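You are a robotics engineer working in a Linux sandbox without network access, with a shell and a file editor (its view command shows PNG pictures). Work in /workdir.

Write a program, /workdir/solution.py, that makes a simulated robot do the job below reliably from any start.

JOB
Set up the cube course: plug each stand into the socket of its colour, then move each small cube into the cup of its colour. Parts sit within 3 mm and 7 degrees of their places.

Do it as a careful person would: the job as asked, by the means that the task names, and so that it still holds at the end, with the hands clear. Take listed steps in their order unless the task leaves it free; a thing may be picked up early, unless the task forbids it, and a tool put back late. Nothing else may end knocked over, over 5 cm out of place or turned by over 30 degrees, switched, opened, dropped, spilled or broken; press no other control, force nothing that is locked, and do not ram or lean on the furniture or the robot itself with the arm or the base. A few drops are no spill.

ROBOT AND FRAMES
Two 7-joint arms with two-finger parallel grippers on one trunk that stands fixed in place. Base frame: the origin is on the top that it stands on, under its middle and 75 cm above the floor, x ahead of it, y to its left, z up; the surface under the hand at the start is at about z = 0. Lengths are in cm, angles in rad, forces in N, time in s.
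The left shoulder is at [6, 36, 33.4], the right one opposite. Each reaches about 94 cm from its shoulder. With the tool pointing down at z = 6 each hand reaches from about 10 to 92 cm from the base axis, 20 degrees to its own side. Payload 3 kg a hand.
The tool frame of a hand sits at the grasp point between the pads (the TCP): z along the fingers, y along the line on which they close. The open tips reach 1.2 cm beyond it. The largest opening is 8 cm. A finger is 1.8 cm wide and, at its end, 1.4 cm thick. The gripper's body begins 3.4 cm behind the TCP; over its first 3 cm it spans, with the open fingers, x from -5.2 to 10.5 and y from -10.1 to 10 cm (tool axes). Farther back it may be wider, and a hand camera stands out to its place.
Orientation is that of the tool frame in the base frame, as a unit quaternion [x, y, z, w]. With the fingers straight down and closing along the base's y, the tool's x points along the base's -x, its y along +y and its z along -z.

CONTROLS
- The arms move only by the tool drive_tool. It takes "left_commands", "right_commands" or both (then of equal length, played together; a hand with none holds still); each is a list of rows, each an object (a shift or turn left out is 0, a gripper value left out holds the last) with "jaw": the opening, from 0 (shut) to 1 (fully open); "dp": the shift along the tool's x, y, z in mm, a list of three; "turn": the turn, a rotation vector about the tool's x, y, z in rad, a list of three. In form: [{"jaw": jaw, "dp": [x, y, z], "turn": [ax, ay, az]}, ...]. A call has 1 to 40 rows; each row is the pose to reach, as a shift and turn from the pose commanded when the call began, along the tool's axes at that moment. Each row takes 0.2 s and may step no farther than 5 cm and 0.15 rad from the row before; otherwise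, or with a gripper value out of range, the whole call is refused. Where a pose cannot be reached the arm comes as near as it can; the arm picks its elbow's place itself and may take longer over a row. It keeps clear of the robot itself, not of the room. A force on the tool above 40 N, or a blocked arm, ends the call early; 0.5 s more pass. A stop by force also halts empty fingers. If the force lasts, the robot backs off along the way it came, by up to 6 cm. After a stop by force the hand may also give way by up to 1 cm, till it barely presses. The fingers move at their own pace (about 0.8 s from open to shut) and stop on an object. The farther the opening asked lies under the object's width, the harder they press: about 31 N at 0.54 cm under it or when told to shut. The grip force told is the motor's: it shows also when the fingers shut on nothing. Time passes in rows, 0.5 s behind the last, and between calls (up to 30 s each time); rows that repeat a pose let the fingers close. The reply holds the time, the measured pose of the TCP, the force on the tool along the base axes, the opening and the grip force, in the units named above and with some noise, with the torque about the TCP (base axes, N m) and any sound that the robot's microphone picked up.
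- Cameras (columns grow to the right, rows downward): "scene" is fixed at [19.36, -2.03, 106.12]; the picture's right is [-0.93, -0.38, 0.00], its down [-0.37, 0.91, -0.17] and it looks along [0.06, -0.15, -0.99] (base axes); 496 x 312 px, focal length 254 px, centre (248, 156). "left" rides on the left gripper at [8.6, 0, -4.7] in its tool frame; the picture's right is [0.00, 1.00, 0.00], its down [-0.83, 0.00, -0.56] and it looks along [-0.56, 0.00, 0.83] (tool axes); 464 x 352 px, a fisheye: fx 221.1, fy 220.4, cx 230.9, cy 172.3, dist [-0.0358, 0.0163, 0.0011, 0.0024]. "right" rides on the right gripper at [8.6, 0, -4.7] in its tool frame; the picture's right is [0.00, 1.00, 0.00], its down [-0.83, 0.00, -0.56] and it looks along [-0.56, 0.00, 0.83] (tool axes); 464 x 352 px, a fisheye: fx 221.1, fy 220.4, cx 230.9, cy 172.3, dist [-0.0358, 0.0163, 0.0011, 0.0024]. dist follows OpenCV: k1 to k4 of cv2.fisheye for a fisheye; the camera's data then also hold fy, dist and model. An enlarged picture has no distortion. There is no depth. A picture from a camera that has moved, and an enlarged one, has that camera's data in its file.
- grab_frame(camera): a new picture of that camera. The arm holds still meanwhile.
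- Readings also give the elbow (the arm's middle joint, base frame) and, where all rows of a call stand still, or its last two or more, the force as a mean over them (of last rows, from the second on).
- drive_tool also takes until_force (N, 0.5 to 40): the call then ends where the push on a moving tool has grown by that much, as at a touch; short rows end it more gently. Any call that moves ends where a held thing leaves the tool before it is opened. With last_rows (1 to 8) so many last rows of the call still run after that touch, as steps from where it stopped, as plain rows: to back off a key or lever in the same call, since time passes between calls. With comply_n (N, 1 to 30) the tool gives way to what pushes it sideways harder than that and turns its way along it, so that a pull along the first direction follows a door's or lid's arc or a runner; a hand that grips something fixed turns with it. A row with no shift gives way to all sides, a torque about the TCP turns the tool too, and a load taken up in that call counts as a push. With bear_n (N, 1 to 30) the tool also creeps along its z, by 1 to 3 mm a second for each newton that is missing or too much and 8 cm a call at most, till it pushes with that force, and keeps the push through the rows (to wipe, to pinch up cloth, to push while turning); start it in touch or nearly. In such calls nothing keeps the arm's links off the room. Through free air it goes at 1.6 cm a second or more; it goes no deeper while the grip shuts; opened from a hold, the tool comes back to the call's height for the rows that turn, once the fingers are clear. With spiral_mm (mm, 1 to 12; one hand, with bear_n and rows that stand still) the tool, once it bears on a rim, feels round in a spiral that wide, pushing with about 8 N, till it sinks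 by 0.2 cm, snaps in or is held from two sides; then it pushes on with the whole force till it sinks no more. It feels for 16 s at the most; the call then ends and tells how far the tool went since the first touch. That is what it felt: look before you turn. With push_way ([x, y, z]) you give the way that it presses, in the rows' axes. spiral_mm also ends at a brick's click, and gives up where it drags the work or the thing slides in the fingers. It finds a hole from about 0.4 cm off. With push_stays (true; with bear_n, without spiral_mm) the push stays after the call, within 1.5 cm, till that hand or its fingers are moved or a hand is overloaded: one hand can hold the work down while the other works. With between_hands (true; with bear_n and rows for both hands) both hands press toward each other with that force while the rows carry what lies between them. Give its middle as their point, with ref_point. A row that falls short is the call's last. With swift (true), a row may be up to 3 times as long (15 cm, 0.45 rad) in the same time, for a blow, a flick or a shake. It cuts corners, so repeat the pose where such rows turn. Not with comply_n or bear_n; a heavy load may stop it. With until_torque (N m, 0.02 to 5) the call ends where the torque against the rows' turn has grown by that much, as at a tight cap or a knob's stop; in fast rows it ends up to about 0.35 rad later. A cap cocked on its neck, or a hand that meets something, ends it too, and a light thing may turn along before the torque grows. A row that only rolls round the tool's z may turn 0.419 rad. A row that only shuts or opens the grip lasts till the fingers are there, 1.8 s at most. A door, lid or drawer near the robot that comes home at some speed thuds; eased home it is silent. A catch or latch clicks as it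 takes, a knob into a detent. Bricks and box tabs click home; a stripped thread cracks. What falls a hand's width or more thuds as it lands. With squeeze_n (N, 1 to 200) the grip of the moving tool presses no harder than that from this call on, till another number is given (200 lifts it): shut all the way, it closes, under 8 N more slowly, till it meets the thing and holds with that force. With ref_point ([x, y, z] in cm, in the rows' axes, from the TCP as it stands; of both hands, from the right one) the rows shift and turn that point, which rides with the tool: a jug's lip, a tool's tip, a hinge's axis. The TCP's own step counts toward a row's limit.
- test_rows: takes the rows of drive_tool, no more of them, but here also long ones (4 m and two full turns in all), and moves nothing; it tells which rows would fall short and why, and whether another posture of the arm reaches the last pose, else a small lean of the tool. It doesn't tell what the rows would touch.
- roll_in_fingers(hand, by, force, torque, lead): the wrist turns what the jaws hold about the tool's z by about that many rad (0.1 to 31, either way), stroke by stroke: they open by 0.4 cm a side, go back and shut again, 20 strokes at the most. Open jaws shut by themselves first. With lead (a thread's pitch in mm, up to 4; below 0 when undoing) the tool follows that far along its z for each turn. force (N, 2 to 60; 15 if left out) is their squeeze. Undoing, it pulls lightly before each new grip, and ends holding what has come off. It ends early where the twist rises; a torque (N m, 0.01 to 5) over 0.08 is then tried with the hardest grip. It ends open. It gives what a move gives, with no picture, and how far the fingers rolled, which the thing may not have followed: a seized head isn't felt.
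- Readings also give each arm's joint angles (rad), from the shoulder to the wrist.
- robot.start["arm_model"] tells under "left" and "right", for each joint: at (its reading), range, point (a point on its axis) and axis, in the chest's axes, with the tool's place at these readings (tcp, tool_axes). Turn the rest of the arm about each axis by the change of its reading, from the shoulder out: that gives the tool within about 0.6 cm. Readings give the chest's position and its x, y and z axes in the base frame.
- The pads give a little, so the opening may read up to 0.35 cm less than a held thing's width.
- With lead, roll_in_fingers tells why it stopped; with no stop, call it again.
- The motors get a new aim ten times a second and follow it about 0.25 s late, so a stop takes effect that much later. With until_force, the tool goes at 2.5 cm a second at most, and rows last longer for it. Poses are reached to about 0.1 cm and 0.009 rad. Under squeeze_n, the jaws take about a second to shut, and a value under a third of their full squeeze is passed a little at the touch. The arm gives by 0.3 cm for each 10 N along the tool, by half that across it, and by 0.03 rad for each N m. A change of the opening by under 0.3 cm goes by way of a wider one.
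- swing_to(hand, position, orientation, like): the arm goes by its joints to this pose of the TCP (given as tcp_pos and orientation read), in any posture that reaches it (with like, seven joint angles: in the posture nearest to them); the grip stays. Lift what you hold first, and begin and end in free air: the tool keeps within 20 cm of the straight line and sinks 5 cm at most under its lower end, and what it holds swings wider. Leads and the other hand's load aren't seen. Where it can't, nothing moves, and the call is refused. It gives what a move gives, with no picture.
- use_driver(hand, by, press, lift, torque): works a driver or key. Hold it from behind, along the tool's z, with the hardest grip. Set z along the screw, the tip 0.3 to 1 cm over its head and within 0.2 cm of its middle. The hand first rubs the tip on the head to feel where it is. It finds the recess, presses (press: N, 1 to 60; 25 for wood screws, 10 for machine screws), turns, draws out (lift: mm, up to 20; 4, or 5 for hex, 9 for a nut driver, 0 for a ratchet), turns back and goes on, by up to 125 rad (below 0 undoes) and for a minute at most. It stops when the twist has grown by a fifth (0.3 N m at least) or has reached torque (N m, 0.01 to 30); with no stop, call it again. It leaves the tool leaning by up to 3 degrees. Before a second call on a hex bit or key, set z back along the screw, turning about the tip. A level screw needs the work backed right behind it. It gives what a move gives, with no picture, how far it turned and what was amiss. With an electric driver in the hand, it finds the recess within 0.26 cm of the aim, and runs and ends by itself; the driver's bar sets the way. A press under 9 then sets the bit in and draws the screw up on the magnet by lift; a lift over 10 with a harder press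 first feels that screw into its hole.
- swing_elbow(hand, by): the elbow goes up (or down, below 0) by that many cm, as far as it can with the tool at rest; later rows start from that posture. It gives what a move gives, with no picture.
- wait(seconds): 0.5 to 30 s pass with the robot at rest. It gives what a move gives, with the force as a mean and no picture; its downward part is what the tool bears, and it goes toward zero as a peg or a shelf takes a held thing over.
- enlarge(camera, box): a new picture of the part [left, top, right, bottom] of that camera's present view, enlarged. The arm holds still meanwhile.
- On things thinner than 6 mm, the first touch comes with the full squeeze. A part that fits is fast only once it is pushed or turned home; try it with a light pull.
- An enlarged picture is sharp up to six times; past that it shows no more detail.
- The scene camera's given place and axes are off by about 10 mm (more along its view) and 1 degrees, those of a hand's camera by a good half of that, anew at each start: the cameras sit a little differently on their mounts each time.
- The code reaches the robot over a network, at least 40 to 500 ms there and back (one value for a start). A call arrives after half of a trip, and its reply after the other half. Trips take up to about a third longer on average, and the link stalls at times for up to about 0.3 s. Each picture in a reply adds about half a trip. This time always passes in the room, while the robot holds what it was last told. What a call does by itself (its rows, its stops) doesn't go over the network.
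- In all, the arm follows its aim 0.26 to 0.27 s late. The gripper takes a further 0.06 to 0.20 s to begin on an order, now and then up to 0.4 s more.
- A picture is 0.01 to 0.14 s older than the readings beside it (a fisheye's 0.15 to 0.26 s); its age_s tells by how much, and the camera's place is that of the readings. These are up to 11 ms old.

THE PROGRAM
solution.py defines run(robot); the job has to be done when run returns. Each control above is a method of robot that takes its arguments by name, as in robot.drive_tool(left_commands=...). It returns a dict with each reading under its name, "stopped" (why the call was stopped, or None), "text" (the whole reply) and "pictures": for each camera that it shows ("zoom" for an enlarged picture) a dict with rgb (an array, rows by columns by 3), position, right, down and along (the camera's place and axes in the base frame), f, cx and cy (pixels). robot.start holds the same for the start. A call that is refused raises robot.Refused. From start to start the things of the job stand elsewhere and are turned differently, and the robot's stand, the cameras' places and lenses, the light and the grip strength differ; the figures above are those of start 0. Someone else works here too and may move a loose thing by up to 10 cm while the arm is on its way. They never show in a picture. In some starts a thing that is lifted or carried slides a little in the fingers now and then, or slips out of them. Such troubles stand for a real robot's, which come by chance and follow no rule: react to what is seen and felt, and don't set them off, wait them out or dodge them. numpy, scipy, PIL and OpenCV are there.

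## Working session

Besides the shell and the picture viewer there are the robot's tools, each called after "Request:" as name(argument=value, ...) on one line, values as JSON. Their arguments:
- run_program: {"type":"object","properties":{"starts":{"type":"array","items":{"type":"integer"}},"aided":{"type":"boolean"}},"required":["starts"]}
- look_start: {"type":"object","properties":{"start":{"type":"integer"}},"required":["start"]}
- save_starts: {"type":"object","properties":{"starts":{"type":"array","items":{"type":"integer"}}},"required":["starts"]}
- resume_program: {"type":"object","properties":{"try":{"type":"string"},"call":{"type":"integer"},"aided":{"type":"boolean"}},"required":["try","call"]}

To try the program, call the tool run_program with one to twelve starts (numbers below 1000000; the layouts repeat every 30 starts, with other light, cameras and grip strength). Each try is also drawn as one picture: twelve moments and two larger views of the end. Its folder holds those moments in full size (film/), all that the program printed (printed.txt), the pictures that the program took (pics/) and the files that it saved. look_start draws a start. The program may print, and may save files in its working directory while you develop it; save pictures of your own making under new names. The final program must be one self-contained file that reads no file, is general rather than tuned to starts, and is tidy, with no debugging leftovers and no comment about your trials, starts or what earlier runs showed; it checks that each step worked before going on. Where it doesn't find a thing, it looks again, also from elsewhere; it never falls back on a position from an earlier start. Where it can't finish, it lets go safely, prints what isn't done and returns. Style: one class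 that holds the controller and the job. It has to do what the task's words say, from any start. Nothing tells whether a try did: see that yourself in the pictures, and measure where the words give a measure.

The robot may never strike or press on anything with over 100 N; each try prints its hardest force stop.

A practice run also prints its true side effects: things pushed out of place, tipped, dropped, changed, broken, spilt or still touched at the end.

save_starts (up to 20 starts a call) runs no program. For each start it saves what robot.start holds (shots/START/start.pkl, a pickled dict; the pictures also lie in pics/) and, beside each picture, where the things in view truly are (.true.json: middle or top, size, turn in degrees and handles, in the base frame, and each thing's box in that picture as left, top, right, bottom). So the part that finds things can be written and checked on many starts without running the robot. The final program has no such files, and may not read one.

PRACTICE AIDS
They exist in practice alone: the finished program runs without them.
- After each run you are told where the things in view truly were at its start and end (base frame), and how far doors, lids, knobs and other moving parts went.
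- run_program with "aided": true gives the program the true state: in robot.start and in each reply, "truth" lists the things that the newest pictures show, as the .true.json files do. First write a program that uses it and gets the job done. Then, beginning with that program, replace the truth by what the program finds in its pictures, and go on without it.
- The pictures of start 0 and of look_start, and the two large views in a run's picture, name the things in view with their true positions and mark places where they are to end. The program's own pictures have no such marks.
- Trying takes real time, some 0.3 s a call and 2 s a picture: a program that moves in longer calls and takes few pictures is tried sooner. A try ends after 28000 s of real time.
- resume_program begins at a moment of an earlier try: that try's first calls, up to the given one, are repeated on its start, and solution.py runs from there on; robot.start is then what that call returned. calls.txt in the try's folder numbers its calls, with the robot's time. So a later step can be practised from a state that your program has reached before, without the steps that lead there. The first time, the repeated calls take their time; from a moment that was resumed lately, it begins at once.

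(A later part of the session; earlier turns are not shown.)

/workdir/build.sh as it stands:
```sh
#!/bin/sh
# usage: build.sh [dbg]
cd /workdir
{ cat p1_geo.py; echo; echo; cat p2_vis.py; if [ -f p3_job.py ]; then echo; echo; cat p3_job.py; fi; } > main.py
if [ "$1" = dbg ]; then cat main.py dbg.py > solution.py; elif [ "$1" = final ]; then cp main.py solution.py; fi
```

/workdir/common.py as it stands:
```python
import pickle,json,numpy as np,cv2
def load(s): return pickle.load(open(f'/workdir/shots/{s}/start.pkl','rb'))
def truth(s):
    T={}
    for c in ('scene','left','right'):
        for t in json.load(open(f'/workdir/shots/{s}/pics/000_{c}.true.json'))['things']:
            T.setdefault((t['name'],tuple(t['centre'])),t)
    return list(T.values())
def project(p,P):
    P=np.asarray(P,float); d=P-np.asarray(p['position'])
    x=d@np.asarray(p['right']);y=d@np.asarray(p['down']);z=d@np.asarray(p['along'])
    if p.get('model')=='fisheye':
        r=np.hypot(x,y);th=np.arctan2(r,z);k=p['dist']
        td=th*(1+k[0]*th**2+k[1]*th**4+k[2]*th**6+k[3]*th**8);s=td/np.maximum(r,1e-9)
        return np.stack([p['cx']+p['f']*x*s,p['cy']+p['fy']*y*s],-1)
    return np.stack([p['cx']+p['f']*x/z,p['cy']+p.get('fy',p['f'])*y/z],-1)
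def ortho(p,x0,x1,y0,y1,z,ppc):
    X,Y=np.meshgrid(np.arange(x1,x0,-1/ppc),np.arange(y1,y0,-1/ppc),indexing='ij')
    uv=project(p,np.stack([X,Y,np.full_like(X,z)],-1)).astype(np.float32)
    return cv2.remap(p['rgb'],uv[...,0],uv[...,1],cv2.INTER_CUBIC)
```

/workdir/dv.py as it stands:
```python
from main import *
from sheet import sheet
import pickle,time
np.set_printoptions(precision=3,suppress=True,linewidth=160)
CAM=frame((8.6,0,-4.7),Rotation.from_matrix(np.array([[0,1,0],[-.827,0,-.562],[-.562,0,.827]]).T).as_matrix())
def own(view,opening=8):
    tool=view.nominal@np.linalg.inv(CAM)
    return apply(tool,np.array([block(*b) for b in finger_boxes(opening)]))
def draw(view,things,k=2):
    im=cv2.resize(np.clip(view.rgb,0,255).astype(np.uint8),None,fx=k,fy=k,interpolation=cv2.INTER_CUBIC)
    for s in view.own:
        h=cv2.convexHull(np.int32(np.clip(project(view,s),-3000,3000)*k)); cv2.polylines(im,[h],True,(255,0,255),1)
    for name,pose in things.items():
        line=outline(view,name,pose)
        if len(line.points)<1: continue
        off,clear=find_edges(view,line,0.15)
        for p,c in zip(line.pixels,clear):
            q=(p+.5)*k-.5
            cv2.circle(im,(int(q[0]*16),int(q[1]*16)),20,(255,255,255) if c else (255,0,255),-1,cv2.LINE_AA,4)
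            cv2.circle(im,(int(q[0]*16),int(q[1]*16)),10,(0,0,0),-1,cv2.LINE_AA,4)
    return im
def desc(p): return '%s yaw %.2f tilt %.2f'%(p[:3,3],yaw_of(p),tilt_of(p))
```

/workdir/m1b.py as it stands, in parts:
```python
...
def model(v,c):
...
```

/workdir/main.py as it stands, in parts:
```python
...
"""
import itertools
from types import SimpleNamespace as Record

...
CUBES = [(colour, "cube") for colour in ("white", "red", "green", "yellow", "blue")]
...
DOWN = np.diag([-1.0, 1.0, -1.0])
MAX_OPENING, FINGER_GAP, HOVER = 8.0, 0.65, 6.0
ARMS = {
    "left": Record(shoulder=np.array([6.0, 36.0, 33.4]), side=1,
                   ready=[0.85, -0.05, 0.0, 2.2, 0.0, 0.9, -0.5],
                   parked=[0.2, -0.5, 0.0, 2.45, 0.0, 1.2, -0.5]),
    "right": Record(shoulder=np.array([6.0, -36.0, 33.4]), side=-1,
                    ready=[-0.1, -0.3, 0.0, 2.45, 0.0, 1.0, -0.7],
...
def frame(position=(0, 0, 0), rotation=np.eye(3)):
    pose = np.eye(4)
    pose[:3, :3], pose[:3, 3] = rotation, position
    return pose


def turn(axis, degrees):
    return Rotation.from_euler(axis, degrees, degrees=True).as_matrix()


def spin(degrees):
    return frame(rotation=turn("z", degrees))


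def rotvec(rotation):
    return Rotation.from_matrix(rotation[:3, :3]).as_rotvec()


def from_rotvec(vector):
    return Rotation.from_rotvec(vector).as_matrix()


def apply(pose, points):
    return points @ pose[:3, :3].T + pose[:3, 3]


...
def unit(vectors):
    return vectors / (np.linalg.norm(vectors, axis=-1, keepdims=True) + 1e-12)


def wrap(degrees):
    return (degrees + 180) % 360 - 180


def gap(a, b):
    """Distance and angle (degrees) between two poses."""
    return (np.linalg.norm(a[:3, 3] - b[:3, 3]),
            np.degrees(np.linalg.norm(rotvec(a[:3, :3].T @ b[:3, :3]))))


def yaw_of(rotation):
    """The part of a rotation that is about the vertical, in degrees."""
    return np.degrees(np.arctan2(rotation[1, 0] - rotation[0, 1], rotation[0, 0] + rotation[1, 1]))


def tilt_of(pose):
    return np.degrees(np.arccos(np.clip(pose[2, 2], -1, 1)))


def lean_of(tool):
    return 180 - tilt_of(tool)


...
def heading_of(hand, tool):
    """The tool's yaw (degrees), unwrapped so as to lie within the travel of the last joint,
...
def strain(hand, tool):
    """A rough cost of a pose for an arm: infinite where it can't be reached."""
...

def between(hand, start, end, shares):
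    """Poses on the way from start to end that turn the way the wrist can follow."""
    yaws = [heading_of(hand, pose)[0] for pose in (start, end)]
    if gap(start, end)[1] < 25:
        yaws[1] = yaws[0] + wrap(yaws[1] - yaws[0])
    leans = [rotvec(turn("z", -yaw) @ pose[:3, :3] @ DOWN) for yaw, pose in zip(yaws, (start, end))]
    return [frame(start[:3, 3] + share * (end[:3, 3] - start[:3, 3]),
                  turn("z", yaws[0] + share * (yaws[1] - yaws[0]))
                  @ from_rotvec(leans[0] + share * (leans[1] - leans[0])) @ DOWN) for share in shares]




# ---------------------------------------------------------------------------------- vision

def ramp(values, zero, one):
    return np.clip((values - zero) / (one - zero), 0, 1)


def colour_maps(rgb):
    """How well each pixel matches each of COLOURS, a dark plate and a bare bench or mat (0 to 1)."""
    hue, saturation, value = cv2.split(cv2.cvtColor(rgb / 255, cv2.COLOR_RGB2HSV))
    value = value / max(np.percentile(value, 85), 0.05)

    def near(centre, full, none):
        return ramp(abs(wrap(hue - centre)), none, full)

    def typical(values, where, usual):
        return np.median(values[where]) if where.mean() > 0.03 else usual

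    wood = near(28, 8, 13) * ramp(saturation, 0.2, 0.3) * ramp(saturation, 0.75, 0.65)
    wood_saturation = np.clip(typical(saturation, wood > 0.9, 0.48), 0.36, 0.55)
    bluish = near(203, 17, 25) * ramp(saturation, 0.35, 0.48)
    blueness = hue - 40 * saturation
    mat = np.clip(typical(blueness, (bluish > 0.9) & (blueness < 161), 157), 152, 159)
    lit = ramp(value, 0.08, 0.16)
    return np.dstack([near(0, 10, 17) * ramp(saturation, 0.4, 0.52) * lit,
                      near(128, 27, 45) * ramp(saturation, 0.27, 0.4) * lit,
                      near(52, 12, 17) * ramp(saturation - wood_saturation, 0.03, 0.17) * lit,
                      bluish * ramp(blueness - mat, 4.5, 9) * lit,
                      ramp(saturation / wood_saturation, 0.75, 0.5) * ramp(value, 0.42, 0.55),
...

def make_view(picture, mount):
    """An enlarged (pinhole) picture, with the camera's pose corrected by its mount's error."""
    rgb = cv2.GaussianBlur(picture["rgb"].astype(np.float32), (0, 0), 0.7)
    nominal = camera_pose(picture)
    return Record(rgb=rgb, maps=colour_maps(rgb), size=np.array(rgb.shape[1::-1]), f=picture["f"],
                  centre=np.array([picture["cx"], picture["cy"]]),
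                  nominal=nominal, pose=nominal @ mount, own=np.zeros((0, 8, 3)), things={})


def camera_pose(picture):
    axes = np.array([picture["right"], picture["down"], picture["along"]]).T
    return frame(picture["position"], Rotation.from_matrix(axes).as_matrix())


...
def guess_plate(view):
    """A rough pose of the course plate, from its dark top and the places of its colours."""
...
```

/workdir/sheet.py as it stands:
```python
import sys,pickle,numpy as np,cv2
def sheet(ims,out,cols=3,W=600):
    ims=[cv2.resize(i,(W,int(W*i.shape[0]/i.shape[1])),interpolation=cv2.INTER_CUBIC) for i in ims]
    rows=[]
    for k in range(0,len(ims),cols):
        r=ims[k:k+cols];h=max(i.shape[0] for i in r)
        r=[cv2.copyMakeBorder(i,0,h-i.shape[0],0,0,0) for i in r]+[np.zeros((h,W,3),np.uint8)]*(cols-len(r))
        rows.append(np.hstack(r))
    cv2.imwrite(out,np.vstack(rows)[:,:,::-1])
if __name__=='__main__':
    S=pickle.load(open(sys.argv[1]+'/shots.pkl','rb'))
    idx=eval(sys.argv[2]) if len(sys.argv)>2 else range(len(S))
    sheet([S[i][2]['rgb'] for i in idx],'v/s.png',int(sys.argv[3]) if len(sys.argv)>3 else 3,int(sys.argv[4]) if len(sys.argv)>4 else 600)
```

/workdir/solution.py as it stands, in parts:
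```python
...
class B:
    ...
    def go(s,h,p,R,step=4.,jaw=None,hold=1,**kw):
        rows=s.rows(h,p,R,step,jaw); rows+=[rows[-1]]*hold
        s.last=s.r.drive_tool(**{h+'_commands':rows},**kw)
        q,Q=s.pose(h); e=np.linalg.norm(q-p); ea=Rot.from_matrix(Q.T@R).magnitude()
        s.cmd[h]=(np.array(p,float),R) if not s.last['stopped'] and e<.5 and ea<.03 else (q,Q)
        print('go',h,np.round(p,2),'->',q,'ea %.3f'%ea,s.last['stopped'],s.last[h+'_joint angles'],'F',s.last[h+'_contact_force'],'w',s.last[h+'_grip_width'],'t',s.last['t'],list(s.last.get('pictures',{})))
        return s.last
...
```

View /workdir/v/s.png

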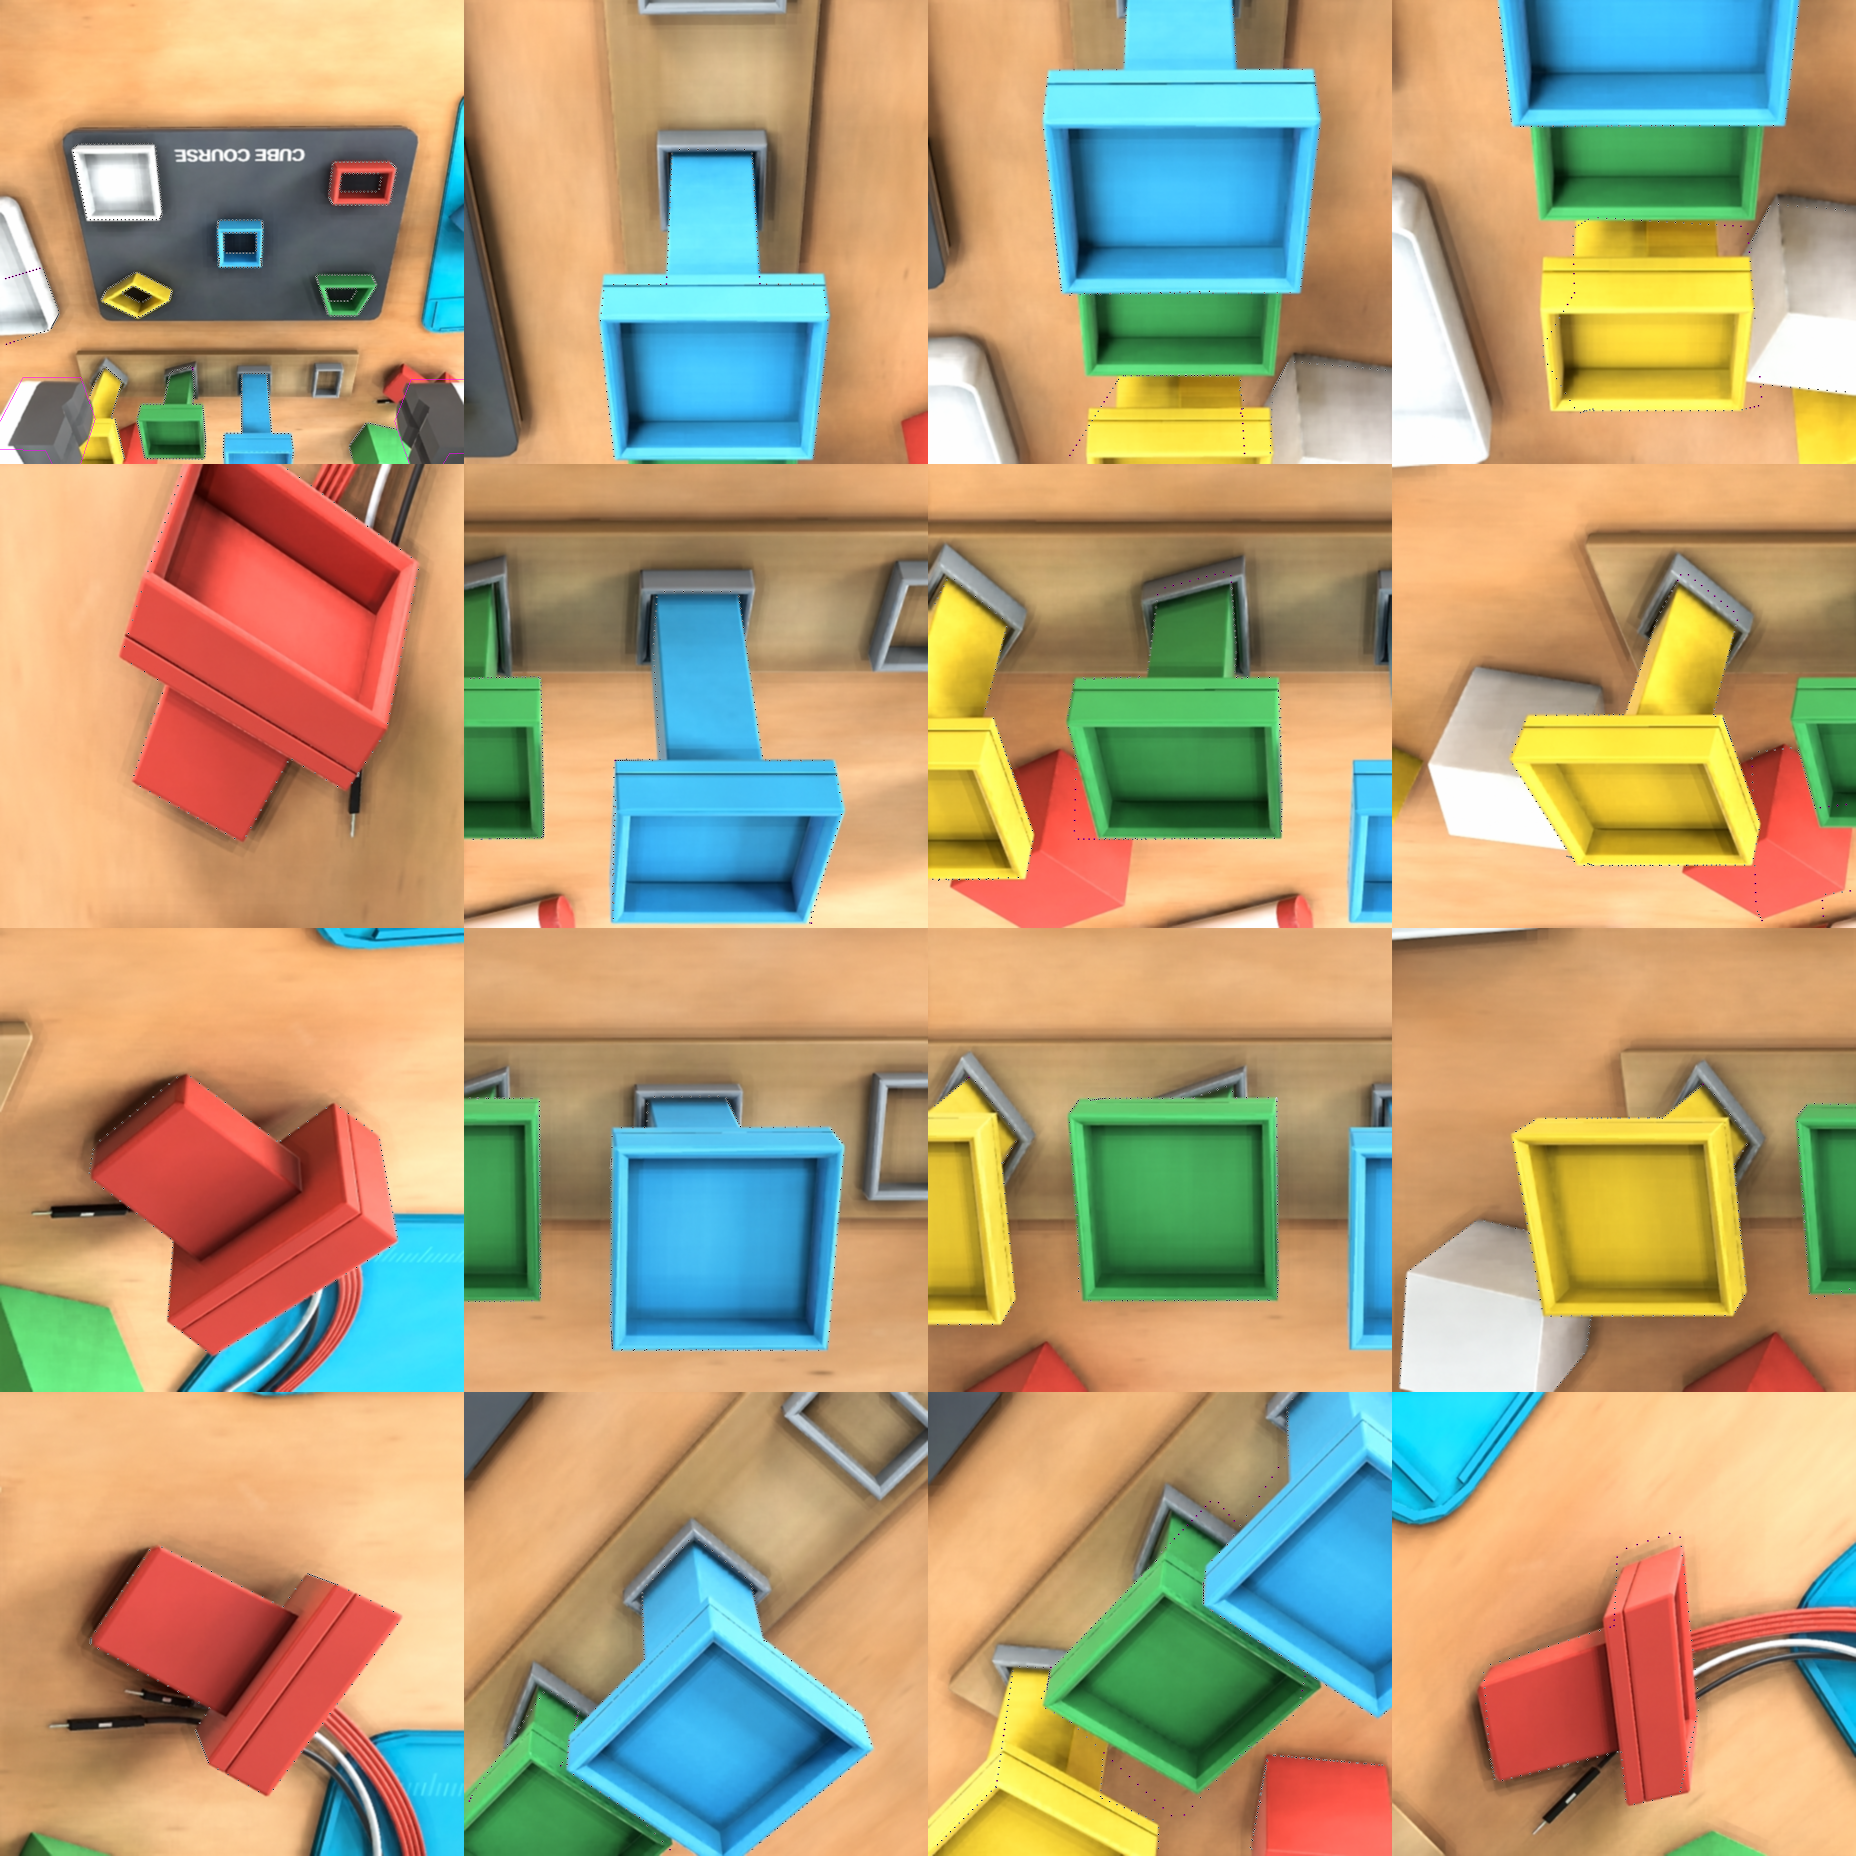

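```bash
cd /workdir
cat > t1.py <<'EOF'
from dv import *
from common import load,truth
for s in range(0,30,3):
    st=load(s); print(s,st['left_tcp_pos'],st['left_orientation'],st['right_tcp_pos'],st['right_orientation'],[round(st['pictures'][c]['f']) for c in ('left','right')],st['pictures']['left']['rgb'].shape, (np.linalg.inv(frame(st['left_tcp_pos'],Rotation.from_quat(st['left_orientation']).as_matrix()))@camera_pose(st['pictures']['left']))[:3,2:].T.ravel(), st['chest position'])
st=load(0); print(list(st))
def fk(m,q):
    R=np.eye(3);t=np.zeros(3)
    for a,p,d in zip(m['axis'],m['point'],np.array(q)-m['at']):
        r=from_rotvec(unit(np.array(a))*d);t=t+R@(p-r@p);R=R@r
    return frame(R@m['tcp']+t+[0,0,33.4],R@np.array(m['tool_axes']).T)
for h in ARMS:
    print(st['arm_model'][h]['range'])
    for k in ('ready','parked'):
        p=fk(st['arm_model'][h],getattr(ARMS[h],k)); print(h,k,p[:3,3],'lean',lean_of(p),heading_of(h,p),strain(h,p))
EOF
python3 t1.py
```

```text
0 [48.5, 0.88, 29.76] [0.0, 1.0, 0.0, 0.0] [37.5, -53.27, 27.65] [0.0, 1.0, 0.0, 0.0] [221, 221] (352, 464, 3) [-0.562 -0.     0.827  8.64  -0.09  -4.76 ] [0.0, -0.0, 33.4]
3 [53.16, -3.99, 29.46] [0.0, 1.0, 0.0, 0.0] [40.16, -56.46, 27.51] [0.0, 1.0, 0.0, 0.0] [221, 221] (352, 464, 3) [-0.563  0.     0.827  8.57  -0.05  -4.69 ] [0.01, -0.0, 33.4]
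6 [54.17, -3.85, 28.59] [0.0, 1.0, 0.0, 0.0] [37.86, -42.25, 34.33] [0.0, 1.0, 0.0, 0.0] [221, 221] (352, 464, 3) [-0.563  0.001  0.826  8.62   0.1   -4.74 ] [0.01, 0.01, 33.4]
9 [52.12, -1.05, 25.55] [0.0, 1.0, 0.0, 0.0] [35.61, -48.4, 27.82] [0.0, 1.0, 0.0, 0.0] [221, 221] (352, 464, 3) [-0.562  0.     0.827  8.48   0.06  -4.74 ] [-0.0, -0.0, 33.4]
12 [51.08, -5.3, 33.6] [0.0, 1.0, 0.0, 0.0] [40.38, -56.88, 32.13] [0.0, 1.0, 0.0, 0.0] [221, 221] (352, 464, 3) [-0.563 -0.     0.827  8.52  -0.11  -4.77 ] [-0.01, -0.01, 33.41]
15 [48.41, -2.79, 28.15] [0.0, 1.0, 0.0, 0.0] [44.01, -49.03, 32.85] [0.0, 1.0, 0.0, 0.0] [221, 221] (352, 464, 3) [-0.563 -0.     0.827  8.52  -0.13  -4.76 ] [0.0, -0.0, 33.41]
18 [55.12, -9.86, 24.02] [0.0, 1.0, 0.0, 0.0] [41.81, -53.28, 28.26] [0.0, 1.0, 0.0, 0.0] [221, 221] (352, 464, 3) [-0.562  0.     0.827  8.63   0.07  -4.74 ] [-0.02, -0.01, 33.4]
21 [55.68, -5.87, 26.1] [0.0, 1.0, 0.0, 0.0] [45.01, -51.02, 34.69] [0.0, 1.0, 0.0, 0.0] [221, 221] (352, 464, 3) [-0.562  0.     0.827  8.69  -0.05  -4.78 ] [0.01, -0.02, 33.4]
24 [63.06, -1.85, 32.56] [0.0, 1.0, 0.0, 0.0] [42.34, -52.13, 23.78] [0.0, 1.0, 0.0, 0.0] [221, 221] (352, 464, 3) [-0.563  0.001  0.827  8.62   0.1   -4.75 ] [-0.01, -0.01, 33.41]
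27 [59.85, -6.48, 30.77] [0.0, 1.0, 0.0, 0.0] [46.26, -48.72, 30.0] [0.0, 1.0, 0.0, 0.0] [221, 221] (352, 464, 3) [-0.563 -0.     0.827  8.5   -0.07  -4.75 ] [0.0, 0.01, 33.41]
['stopped', 'text', 't', 'left_tcp_pos', 'left_orientation', 'left_contact_force', 'left_moment', 'left_grip_width', 'left_grasp_force', 'left_joint angles', 'left_elbow', 'right_tcp_pos', 'right_orientation', 'right_contact_force', 'right_moment', 'right_grip_width', 'right_grasp_force', 'right_joint angles', 'right_elbow', 'chest position', 'chest axes', 'pictures', 'arm_model']
[[-2.86234, 2.86234], [-1.72788, 1.72788], [-2.86234, 2.86234], [0.10472, 3.03687], [-2.86234, 2.86234], [-0.57596, 3.12414], [-3.64774, 2.07694]]
left ready [41.617 -4.545 31.445] lean 5.241774907717058 (np.float64(-77.35302518272218), np.float64(16.348679444872147)) 0.22866557999112422
left parked [44.654 28.166 37.758] lean 0.4878126113499661 (np.float64(-40.110470556762266), np.float64(16.346959362107015)) 0.02794920950531406
[[-2.86234, 2.86234], [-1.72788, 1.72788], [-2.86234, 2.86234], [0.10472, 3.03687], [-2.86234, 2.86234], [-0.57596, 3.12414], [-3.64774, 2.07694]]
right ready [ 49.604 -40.379  31.136] lean 0.4861342896751637 (np.float64(34.3724354850226), np.float64(-4.892770939059005)) 0.00781286427881836
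right parked [ 33.947 -83.531  36.697] lean 4.542598720717251 (np.float64(-1.2722297421638942), np.float64(13.273676533235317)) 0.18121670581731042
```

```bash
cd /workdir && grep '^go left' runs/005_start2/printed.txt | cut -c1-170; cat > t1.py <<'EOF'
from dv import *
from common import load
S=pickle.load(open('runs/005_start2/shots.pkl','rb'))
for i in (0,7,14,21,28,35,42,47,52,57):
    t=camera_pose(S[i][2])@np.linalg.inv(CAM); print(t[:3,3])
st=load(2)
for h in ARMS:
    print(st[h+'_tcp_pos'],(camera_pose(st['pictures'][h])@np.linalg.inv(CAM))[:3,3],st[h+'_orientation'],st['pictures'][h]['right'])
EOF
python3 t1.py
```

```text
go left [ 35 -10  25] -> [ 34.93 -10.08  24.98] ea 0.002 None [0.822, 0.089, 0.192, 2.187, -0.023, 0.867, 1.026] F [0.1, 0.1, 0.5] w 8.02 t 4.0 []
go left [ 33.41 -22.5   19.79] -> [ 33.48 -22.48  19.78] ea 0.005 None [0.768, 0.651, 0.29, 1.515, 0.337, 1.33, 0.89] F [0.7, -0.5, -0.3] w 8.02 t 9.0 []
go left [ 23.99 -22.5   19.63] -> [ 24.02 -22.46  19.59] ea 0.005 None [1.047, 0.37, 0.222, 1.941, 0.002, 0.867, 1.251] F [0.5, -0.3, 0.6] w 8.02 t 11.6 []
go left [ 28.95 -22.36  20.31] -> [ 28.93 -22.34  20.26] ea 0.004 None [0.918, 0.613, 0.354, 1.52, -0.194, 1.4, 0.094] F [0.6, 0.5, 0.8] w 8.02 t 15.6 []
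go left [ 28.95 -22.64  20.31] -> [ 28.98 -22.58  20.33] ea 0.004 None [1.047, 0.312, 0.129, 2.086, 0.401, 0.527, 2.059] F [-0.7, 0.1, -0.8] w 8.02 t 21.4 []
go left [ 30.71 -17.79  19.63] -> [ 30.72 -17.75  19.62] ea 0.003 None [0.77, 0.349, 0.405, 1.988, -0.246, 0.908, -0.604] F [0.5, -0.7, 0.0] w 8.02 t 28.4 []
go left [ 29.15 -22.47  20.31] -> [ 29.12 -22.41  20.34] ea 0.003 None [0.843, 0.417, 0.463, 1.908, -0.681, 0.932, -1.264] F [-0.9, 0.4, -0.2] w 8.02 t 32.4 []
go left [ 43.5  -14.96  20.22] -> [ 43.48 -14.97  20.13] ea 0.004 None [0.553, 0.372, 0.384, 2.0, -0.054, 0.658, -0.627] F [-0.2, -0.4, -0.2] w 8.02 t 37.0 []
go left [ 32.59 -24.5   19.33] -> [ 32.56 -24.51  19.34] ea 0.004 None [1.236, 0.454, -0.04, 1.84, -0.321, 0.78, 1.421] F [0.4, 0.7, -0.5] w 8.02 t 41.5 []
go left [ 41.71 -24.5   22.73] -> [ 41.73 -24.45  22.7 ] ea 0.005 None [0.892, 0.675, 0.124, 1.339, 0.15, 1.278, 0.935] F [-0.9, 1.1, -0.5] w 8.02 t 44.5 []
go left [ 39.27 -19.46  21.63] -> [ 39.23 -19.4   21.64] ea 0.002 None [0.845, 0.422, 0.206, 1.805, -0.101, 0.927, 0.22] F [-0.1, -0.5, 0.8] w 8.02 t 48.0 []
[ 33.596 -22.431  19.832]
[ 24.103 -22.381  19.637]
[ 29.041 -22.279  20.298]
[ 29.054 -22.468  20.389]
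[ 30.787 -17.704  19.651]
[ 29.156 -22.349  20.39 ]
[ 43.566 -14.91   20.189]
[ 32.647 -24.437  19.419]
[ 41.817 -24.363  22.761]
[ 39.317 -19.334  21.704]
[55.07, -10.05, 32.05] [55.161 -9.954 32.101] [0.0, 1.0, 0.0, 0.0] [-0.     1.    -0.001]
[41.13, -47.47, 34.62] [ 41.111 -47.398  34.661] [0.0, 1.0, 0.0, 0.0] [-0.  1. -0.]
```

```bash
cd /workdir && python3 - <<'EOF'
import re
g=open('p1_geo.py').read()
old=g[g.index('def between('):]
new='''def between(hand, start, end, shares):
    """Poses on the way from start to end: round the shoulder, turning the way the wrist can follow."""
    shoulder, ends = ARMS[hand].shoulder, []
    for pose in (start, end):
        x, y, z = pose[:3, 3] - shoulder
        yaw = heading_of(hand, pose)[0]
        ends.append(np.r_[np.hypot(x, y), np.arctan2(y, x), z, yaw, rotvec(turn("z", -yaw) @ pose[:3, :3] @ DOWN)])
    if gap(start, end)[1] < 25:
        ends[1][3] = ends[0][3] + wrap(ends[1][3] - ends[0][3])
    return [frame(shoulder + (radius * np.cos(azimuth), radius * np.sin(azimuth), z),
                  turn("z", yaw) @ from_rotvec(lean) @ DOWN)
            for radius, azimuth, z, yaw, *lean in ends[0] + np.outer(shares, ends[1] - ends[0])]


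def eased(hand, start, end):
    """Poses from start to end, one for each row, that begin and end gently."""
    rough = between(hand, start, end, np.linspace(0, 1, 9))
    length, angle = 8 * np.max([gap(a, b) for a, b in zip(rough, rough[1:])], axis=0)
    count = int(np.pi / 2 * max(length / 4.0, angle / 6.5)) + 1
    return between(hand, start, end, (1 - np.cos(np.linspace(0, np.pi, count + 1)[1:])) / 2)


def grips(name, pose):
    """(cost, grip) for the ways to take a thing by two opposite sides; a grip is its pose in the tool frame."""
    depths = {0.9: 0.0, 0.0: 1.2} if name in CUBES else {0.7: 0.0}
    for azimuth in range(0, 360, 90):
        if abs((pose @ spin(azimuth))[2, 1]) > 0.4:
            continue
        leans = (0, -10, 10, -20, 20, -30, 30) if tilt_of(pose) < 20 else range(-90, 91, 5)
        for lean, shift, depth in itertools.product(leans, (0, -0.7, 0.7, -1.3, 1.3), depths):
            tool = spin(azimuth) @ frame((shift, 0, -depth), turn("y", lean) @ DOWN) @ frame((0, 0, -PAD_MIDDLE))
            if lean_of(pose @ tool) < 52:
                yield depths[depth] + shift ** 2, np.linalg.inv(tool)


def cheapest(options, extra_cost):
    """The feasible options in the order of their whole cost; extra_cost is only worked out when needed."""
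    heap = [(option.cost, False, index) for index, option in enumerate(options) if option.cost < np.inf]
    heapq.heapify(heap)
    while heap and heap[0][0] < np.inf:
        cost, whole, index = heapq.heappop(heap)
        if whole:
            yield options[index]
        else:
            heapq.heappush(heap, (cost + extra_cost(options[index]), True, index))


def tool_at(model, angles, chest):
    """The tool's pose at these joint angles."""
    pose = frame(chest)
    for axis, point, change in zip(model["axis"], model["point"], np.subtract(angles, model["at"])):
        pose = pose @ frame(point, from_rotvec(unit(np.array(axis)) * change)) @ frame(np.negative(point))
    return pose @ frame(model["tcp"], np.transpose(model["tool_axes"]))
'''
g=g.replace(old,new).replace('import itertools\n','import heapq\nimport itertools\n')
g=g.replace('MAX_OPENING, FINGER_GAP, HOVER = 8.0, 0.65, 6.0','MAX_OPENING, FINGER_GAP, PAD_MIDDLE, HOVER = 8.0, 0.65, 0.35, 6.0')
open('p1_geo.py','w').write(g)
v=open('p2_vis.py').read()
v=v.replace('''def make_view(picture, mount):
    """An enlarged (pinhole) picture, with the camera's pose corrected by its mount's error."""
    rgb = cv2.GaussianBlur(picture["rgb"].astype(np.float32), (0, 0), 0.7)
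    nominal = camera_pose(picture)
''','''def make_view(picture, nominal, mount):
    """An enlarged (pinhole) picture, with the camera's nominal pose corrected by its mount's error."""
    rgb = cv2.GaussianBlur(picture["rgb"].astype(np.float32), (0, 0), 0.7)
''')
open('p2_vis.py','w').write(v)
EOF
cat > e6.py <<'EOF'
import pickle
class Survey:
    def __init__(s,robot):
        s.robot,s.readings,s.hand=robot,dict(robot.start),None
        s.cameras={h:np.linalg.inv(s.tool(h))@camera_pose(robot.start['pictures'][h]) for h in ARMS}
        s.shots=[]
    def tool(s,h=None):
        h=h or s.hand
        return frame(s.readings[h+'_tcp_pos'],Rotation.from_quat(s.readings[h+'_orientation']).as_matrix())
    def rows(s,poses):
        inv=np.linalg.inv(s.tool())
        return [{'dp':(10*(inv@p)[:3,3]).tolist(),'turn':rotvec(inv@p).tolist()} for p in poses]
    def swing(s,h,q):
        p=tool_at(s.robot.start['arm_model'][h],q,s.robot.start['chest position'])
        s.readings.update(s.robot.swing_to(hand=h,position=p[:3,3].tolist(),orientation=Rotation.from_matrix(p[:3,:3]).as_quat().tolist(),like=q))
        print('swing',h,s.readings[h+'_joint angles'],s.readings['t'],s.readings['stopped'])
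    def go(s,end):
        P=eased(s.hand,s.tool(),end)+[end]
        for i in range(0,len(P),24):
            s.readings.update(s.robot.drive_tool(**{s.hand+'_commands':s.rows(P[i:i+24])}))
        print('go',s.hand,end[:3,3].round(1),np.round(gap(s.tool(),end),2),s.readings[s.hand+'_joint angles'],s.readings['t'],s.readings['stopped'])
    def view_from(s,point,distance,twist,lean):
        point=np.array(point,float); opts=[]
        mid=np.subtract(*heading_of(s.hand,frame(point,DOWN)))
        for extra,dl in itertools.product((0,-25,25,-50,50),(0,-15,15,-30)):
            R=turn('z',mid+twist+extra)@turn('y',lean+dl)@DOWN@s.cameras[s.hand][:3,:3]
            tool=frame(point-distance*R@unit(np.array([0,-.15,1])),R)@np.linalg.inv(s.cameras[s.hand])
            if strain(s.hand,tool)<np.inf: opts.append((abs(extra)/25+abs(dl)/14,tool))
        for c,tool in sorted(opts,key=lambda o:o[0]):
            r=s.robot.test_rows(**{s.hand+'_commands':s.rows(between(s.hand,s.tool(),tool,np.linspace(0,1,6)[1:]))})
            if 'short' not in r['text']:
                if c: print('cost',c)
                s.go(tool); return True
            print(tool[:3,3].round(1),r['text'][:150])
        print('no view',point)
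    def look(s,point,radius,tag):
        lens=s.robot.start['pictures'][s.hand]; nominal=s.tool()@s.cameras[s.hand]
        d=apply(np.linalg.inv(nominal),np.array(point,float))
        c=np.array([lens['cx'],lens['cy']])+lens['f']*np.arctan2(np.hypot(*d[:2]),d[2])*unit(d[:2])
        half=lens['f']*np.arctan2(radius,np.linalg.norm(d))
        box=np.r_[np.maximum(c-half,0),np.minimum(c+half,lens['rgb'].shape[1::-1])]
        pic=s.robot.enlarge(camera=s.hand,box=[int(b) for b in box])['pictures']['zoom']
        s.shots.append((tag,s.hand,pic,nominal,s.tool()))
def run(robot):
    s=Survey(robot)
    for hand,other,pts in (('right','left',[(45,-22,0),(55,-48,0)]),('left','right',[(48,-15,0),(30,10,0)])):
        s.swing(other,ARMS[other].parked); s.swing(hand,ARMS[hand].ready); s.hand=hand
        if hand=='right':
            s.view_from((32,-20,0),38,0,15); s.look((32,-20,0),28,'over')
            v=make_view(s.shots[-1][2],s.shots[-1][3],np.eye(4)); plate=guess_plate(v); print('plate',plate[:3,3],yaw_of(plate))
        for d,tw,lean in ((30,0,25),(23,75,10),(27,-75,15)):
            if s.view_from(plate[:3,3]+(0,0,2),d,tw,lean): s.look(plate[:3,3]+(0,0,2),14,'cal')
        for p,tw in zip(pts,(-40,-40) if hand=='right' else (20,60)):
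            if s.view_from(p,36,tw,10): s.look(p,25,'survey')
    pickle.dump(s.shots,open('shots.pkl','wb'))
EOF
./build.sh; cat main.py e6.py > solution.py; python3 -c "import solution"
```

```text
(no output)
```

Request:
run_program(starts=[6])

```text
start 6: the program crashed; ended at 24 s after 14 calls; force stops 0; side effects: none; picture: runs/009_start6/film.png
truly, at the start (base frame, cm): small cube middle [53.4, -55.8, 2.0], turned -59.0 degrees; cube stand middle [34.8, -13.6, 1.7], turned 91.0 degrees; small cube middle [45.3, -50.6, 2.0], turned 80.0 degrees; cube stand middle [39.7, -21.7, 4.8], turned -89.0 degrees; small blue cube middle [23.5, -0.1, 2.2], turned -138.0 degrees; cube stand middle [39.8, -28.1, 3.6], turned -179.0 degrees; small cube middle [51.2, -12.1, 2.0], turned -167.0 degrees; cube stand middle [39.9, -34.5, 4.2], turned 1.0 degrees; small cube middle [50.4, -43.1, 2.0], turned -28.0 degrees; four-way jumper socket middle [55.7, -0.5, 0.3], turned -10.0 degrees; white jumper wire middle [47.1, -2.1, 0.3]; black jumper wire middle [47.3, -2.0, 0.3]; spare ribbon cable middle [46.5, -1.2, 0.3]; jumper pin middle [42.3, -8.9, 0.1], turned -86.0 degrees; four-way jumper plug middle [39.5, -7.0, 0.1], turned -121.0 degrees; far silicone mat middle [52.8, 12.4, 0.2], turned -91.0 degrees
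truly, at the end (base frame, cm): small cube middle [53.4, -55.8, 2.0], turned -59.0 degrees; cube stand middle [34.8, -13.6, 1.7], turned 91.0 degrees; small cube middle [45.3, -50.6, 2.0], turned 80.0 degrees; cube stand middle [39.7, -21.7, 4.8], turned -89.0 degrees; small blue cube middle [23.5, -0.1, 2.2], turned -138.0 degrees; cube stand middle [39.8, -28.1, 3.6], turned -179.0 degrees; small cube middle [51.2, -12.1, 2.0], turned -167.0 degrees; cube stand middle [39.9, -34.5, 4.2], turned 1.0 degrees; small cube middle [50.4, -43.1, 2.0], turned -28.0 degrees; course plate middle [24.0, -22.5, 1.3], turned -90.0 degrees; stand holder middle [39.8, -24.9, 0.7], turned -89.0 degrees; four-way jumper plug middle [39.5, -7.0, 0.1], turned -121.0 degrees; cube tray middle [27.0, -45.0, 1.0], turned -86.0 degrees; jumper pin middle [42.3, -8.9, 0.1], turned -86.0 degrees; coarse current knob middle [49.1, 37.1, 7.1], turned to 27.0 degrees (shut 0.0, open 270.0); coarse voltage knob middle [49.9, 40.1, 7.1], turned to 40.5 degrees (shut 0.0, open 270.0)
truly, parts that move: coarse current knob turns from 0 (shut) to 270 (open) degrees: 27 at the start, 27 to 27 on the way, 27 at the end; coarse voltage knob turns from 0 (shut) to 270 (open) degrees: 40.5 at the start, 40.5 to 40.5 on the way, 40.5 at the end; fine current knob turns from 0 (shut) to 270 (open) degrees: 185 at the start, 185 to 185 on the way, 185 at the end; fine voltage knob turns from 0 (shut) to 270 (open) degrees: 94.5 at the start, 94.5 to 94.5 on the way, 94.5 at the end
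swing left [0.204, -0.501, -0.003, 2.452, -0.005, 1.199, -0.497] 2.5 None
swing right [-0.093, -0.304, -0.009, 2.454, 0.002, 0.998, -0.702] 4.9 None
go right [ 32.1 -20.   30.5] [0.18 0.25] [0.309, -0.642, 0.318, 2.697, 0.002, 1.25, -0.785] 9.4 None
plate [ 24.02534141 -22.77848773   0.        ] 4.0
go right [ 24.9 -17.4  24. ] [0.31 0.26] [0.433, -0.604, 0.504, 2.813, 0.035, 1.243, -0.632] 12.6 None
cost 2.142857142857143
go right [ 30.2 -25.5  16.5] [0.27 0.09] [-0.487, -0.574, 0.88, 2.904, 0.74, 1.089, -2.99] 18.7 None
Traceback (most recent call last):
  File "solution.py", line 706, in run
    if s.view_from(plate[:3,3]+(0,0,2),d,tw,lean): s.look(plate[:3,3]+(0,0,2),14,'cal')
       ~~~~~~~~~~~^^^^^^^^^^^^^^^^^^^^^^^^^^^^^^^
  File "solution.py", line 687, in view_from
    s.go(tool); return True
    ~~~~^^^^^^
  File "solution.py", line 674, in go
    s.readings.update(s.robot.drive_tool(**{s.hand+'_commands':s.rows(P[i:i+24])}))
                      ~~~~~~~~~~~~~~~~~~^^^^^^^^^^^^^^^^^^^^^^^^^^^^^^^^^^^^^^^^^^
Refused: row 1 steps farther than a row can; nothing moved
```

```bash
cd /workdir && python3 - <<'EOF'
e=open('e6.py').read()
e=e.replace('''    def rows(s,poses):
        inv=np.linalg.inv(s.tool())''','''    def rows(s,poses,origin=None):
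        inv=np.linalg.inv(s.tool() if origin is None else origin)''')
e=e.replace('''range(0,len(P),24)''','range(0,len(P),40)').replace('s.rows(P[i:i+24])','s.rows(P[i:i+40],P[i-1] if i else None)')
e=e.replace("print('go',s.hand,","print('go',len(P),s.hand,")
open('e6.py','w').write(e)
EOF
cat main.py e6.py > solution.py
```

```text
(no output)
```

Request:
run_program(starts=[6])

```text
start 6: the program ran to its end; ended at 72 s after 37 calls; force stops 0; side effects: none; picture: runs/010_start6/film.png
truly, at the start (base frame, cm): small cube middle [53.4, -55.8, 2.0], turned -59.0 degrees; cube stand middle [34.8, -13.6, 1.7], turned 91.0 degrees; small cube middle [45.3, -50.6, 2.0], turned 80.0 degrees; cube stand middle [39.7, -21.7, 4.8], turned -89.0 degrees; small blue cube middle [23.5, -0.1, 2.2], turned -138.0 degrees; cube stand middle [39.8, -28.1, 3.6], turned -179.0 degrees; small cube middle [51.2, -12.1, 2.0], turned -167.0 degrees; cube stand middle [39.9, -34.5, 4.2], turned 1.0 degrees; small cube middle [50.4, -43.1, 2.0], turned -28.0 degrees; four-way jumper socket middle [55.7, -0.5, 0.3], turned -10.0 degrees; white jumper wire middle [47.1, -2.1, 0.3]; black jumper wire middle [47.3, -2.0, 0.3]; spare ribbon cable middle [46.5, -1.2, 0.3]; jumper pin middle [42.3, -8.9, 0.1], turned -86.0 degrees; four-way jumper plug middle [39.5, -7.0, 0.1], turned -121.0 degrees; far silicone mat middle [52.8, 12.4, 0.2], turned -91.0 degrees
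truly, at the end (base frame, cm): small cube middle [53.4, -55.8, 2.0], turned -59.0 degrees; cube stand middle [34.8, -13.6, 1.7], turned 91.0 degrees; small cube middle [45.3, -50.6, 2.0], turned 80.0 degrees; cube stand middle [39.7, -21.7, 4.8], turned -89.0 degrees; small blue cube middle [23.5, -0.1, 2.2], turned -138.0 degrees; cube stand middle [39.8, -28.1, 3.6], turned -179.0 degrees; small cube middle [51.2, -12.1, 2.0], turned -167.0 degrees; cube stand middle [39.9, -34.5, 4.2], turned 1.0 degrees; small cube middle [50.4, -43.1, 2.0], turned -28.0 degrees; mini screwdriver middle [22.4, 9.1, 0.6], turned -106.0 degrees; near silicone mat middle [23.2, 7.4, 0.2], turned -88.0 degrees; four-way jumper plug middle [39.5, -7.0, 0.1], turned -121.0 degrees; spare ribbon cable middle [46.5, -1.2, 0.3]; jumper pin middle [41.6, -7.4, 0.1], turned -101.0 degrees; white jumper wire middle [47.1, -2.1, 0.3]; white ribbon connector middle [24.6, 33.4, 0.3], turned -85.0 degrees
truly, parts that move: coarse current knob turns from 0 (shut) to 270 (open) degrees: 27 at the start, 27 to 27 on the way, 27 at the end; coarse voltage knob turns from 0 (shut) to 270 (open) degrees: 40.5 at the start, 40.5 to 40.5 on the way, 40.5 at the end; fine current knob turns from 0 (shut) to 270 (open) degrees: 185 at the start, 185 to 185 on the way, 185 at the end; fine voltage knob turns from 0 (shut) to 270 (open) degrees: 94.5 at the start, 94.5 to 94.5 on the way, 94.5 at the end; parts scale tare button slides from 0 (shut) to 2 (open) mm: -0 at the start, -0 to -0 on the way, -0 at the end
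swing left [0.202, -0.503, -0.003, 2.454, -0.002, 1.197, -0.503] 2.5 None
swing right [-0.08, -0.297, -0.021, 2.447, -0.003, 1.004, -0.7] 4.2 None
go 14 right [ 32.1 -20.   30.5] [0.16 0.51] [0.298, -0.646, 0.332, 2.7, 0.009, 1.248, -0.785] 8.0 None
plate [ 24.06947514 -22.69949133   0.        ] 4.0
go 6 right [ 24.9 -17.3  24. ] [0.32 0.2 ] [0.424, -0.609, 0.515, 2.815, 0.044, 1.236, -0.637] 11.0 None
cost 2.142857142857143
go 23 right [ 30.2 -25.4  16.5] [0.21 0.15] [-0.412, -0.538, 0.799, 2.911, 0.689, 1.054, -2.953] 17.1 None
go 39 right [ 26.2 -22.5  21.7] [0.1  0.21] [-0.581, -1.393, 1.136, 2.873, 0.991, 1.745, -0.454] 26.4 None
go 9 right [ 43.1 -22.9  28.5] [0.14 0.48] [-1.018, -0.955, 1.187, 2.436, 0.773, 1.459, -0.763] 29.4 None
go 13 right [ 52.9 -47.7  28.5] [0.07 0.15] [-1.864, -0.754, 1.428, 2.162, 0.689, 1.379, -0.628] 33.3 None
swing right [0.379, -0.279, -1.335, 2.053, -0.276, 1.094, -0.817] 39.0 None
swing left [0.831, -0.049, 0.019, 2.199, 0.002, 0.902, -0.497] 41.1 None
go 15 left [ 21.4 -27.4  24.1] [0.07 0.21] [0.902, 0.771, 0.75, 1.325, -0.686, 1.653, -0.36] 46.0 None
go 20 left [ 25.  -23.8  18. ] [0.11 0.22] [0.66, 0.599, 0.674, 1.754, -0.309, 1.079, 0.691] 51.4 None
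go 38 left [ 22.1 -22.1  21.7] [0.06 0.19] [0.349, 0.508, 1.082, 2.03, -0.885, 0.944, -1.445] 60.3 None
go 30 left [ 47.3 -13.   28.5] [0.1  0.32] [0.314, 0.522, 0.719, 1.573, -0.405, 1.36, -0.202] 67.5 None
go 14 left [28.1 11.  28.5] [0.35 0.27] [0.187, -0.62, 0.618, 2.662, 0.391, 1.215, -0.056] 71.5 None
```

View /workdir/runs/010_start6/film.png

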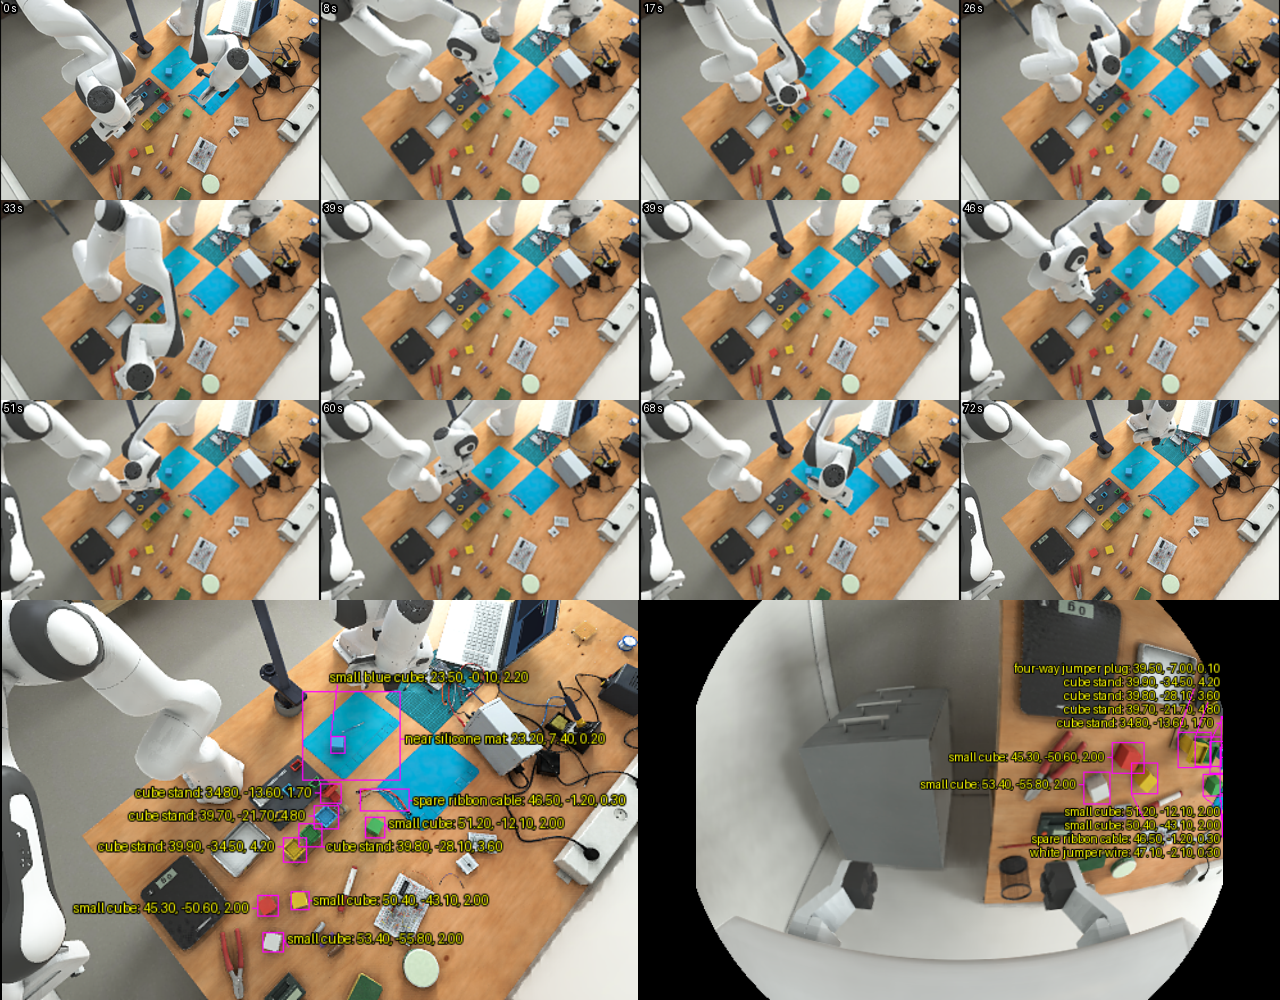

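```bash
cd /workdir && python3 sheet.py runs/010_start6 'range(11)' 4 464; cat > t1.py <<'EOF'
from dv import *
S=pickle.load(open('runs/010_start6/shots.pkl','rb'))
for tag,h,pic,nom,tool in S:
    c=camera_pose(pic); print(tag,h,round(pic['f']),(c@np.linalg.inv(CAM))[:3,3]-tool[:3,3],1000*rotvec(c[:3,:3]@nom[:3,:3].T))
EOF
python3 t1.py
```

```text
over right 224 [-0.041  0.024  0.069] [ 2.473 -2.361  0.539]
cal right 424 [-0.053  0.068  0.033] [ 0.335 -1.45  -0.413]
cal right 300 [-0.09   0.018  0.042] [ 3.378 -2.827  0.586]
cal right 371 [-0.076  0.002  0.022] [0.987 0.497 0.945]
survey right 245 [-0.041  0.022  0.069] [ 0.015 -2.42   0.148]
survey right 245 [-0.048  0.03   0.037] [ 0.03  -1.062 -0.222]
cal left 423 [-0.079  0.083  0.043] [ 4.963 -0.025  1.045]
cal left 297 [-0.08   0.104  0.03 ] [ 1.843  1.32  -0.036]
cal left 368 [-0.058  0.15   0.035] [ 4.469 -2.021  1.001]
survey left 246 [-0.055  0.094  0.031] [3.05  0.18  1.116]
survey left 243 [-0.046  0.111  0.074] [ 1.077  1.677 -0.013]
```

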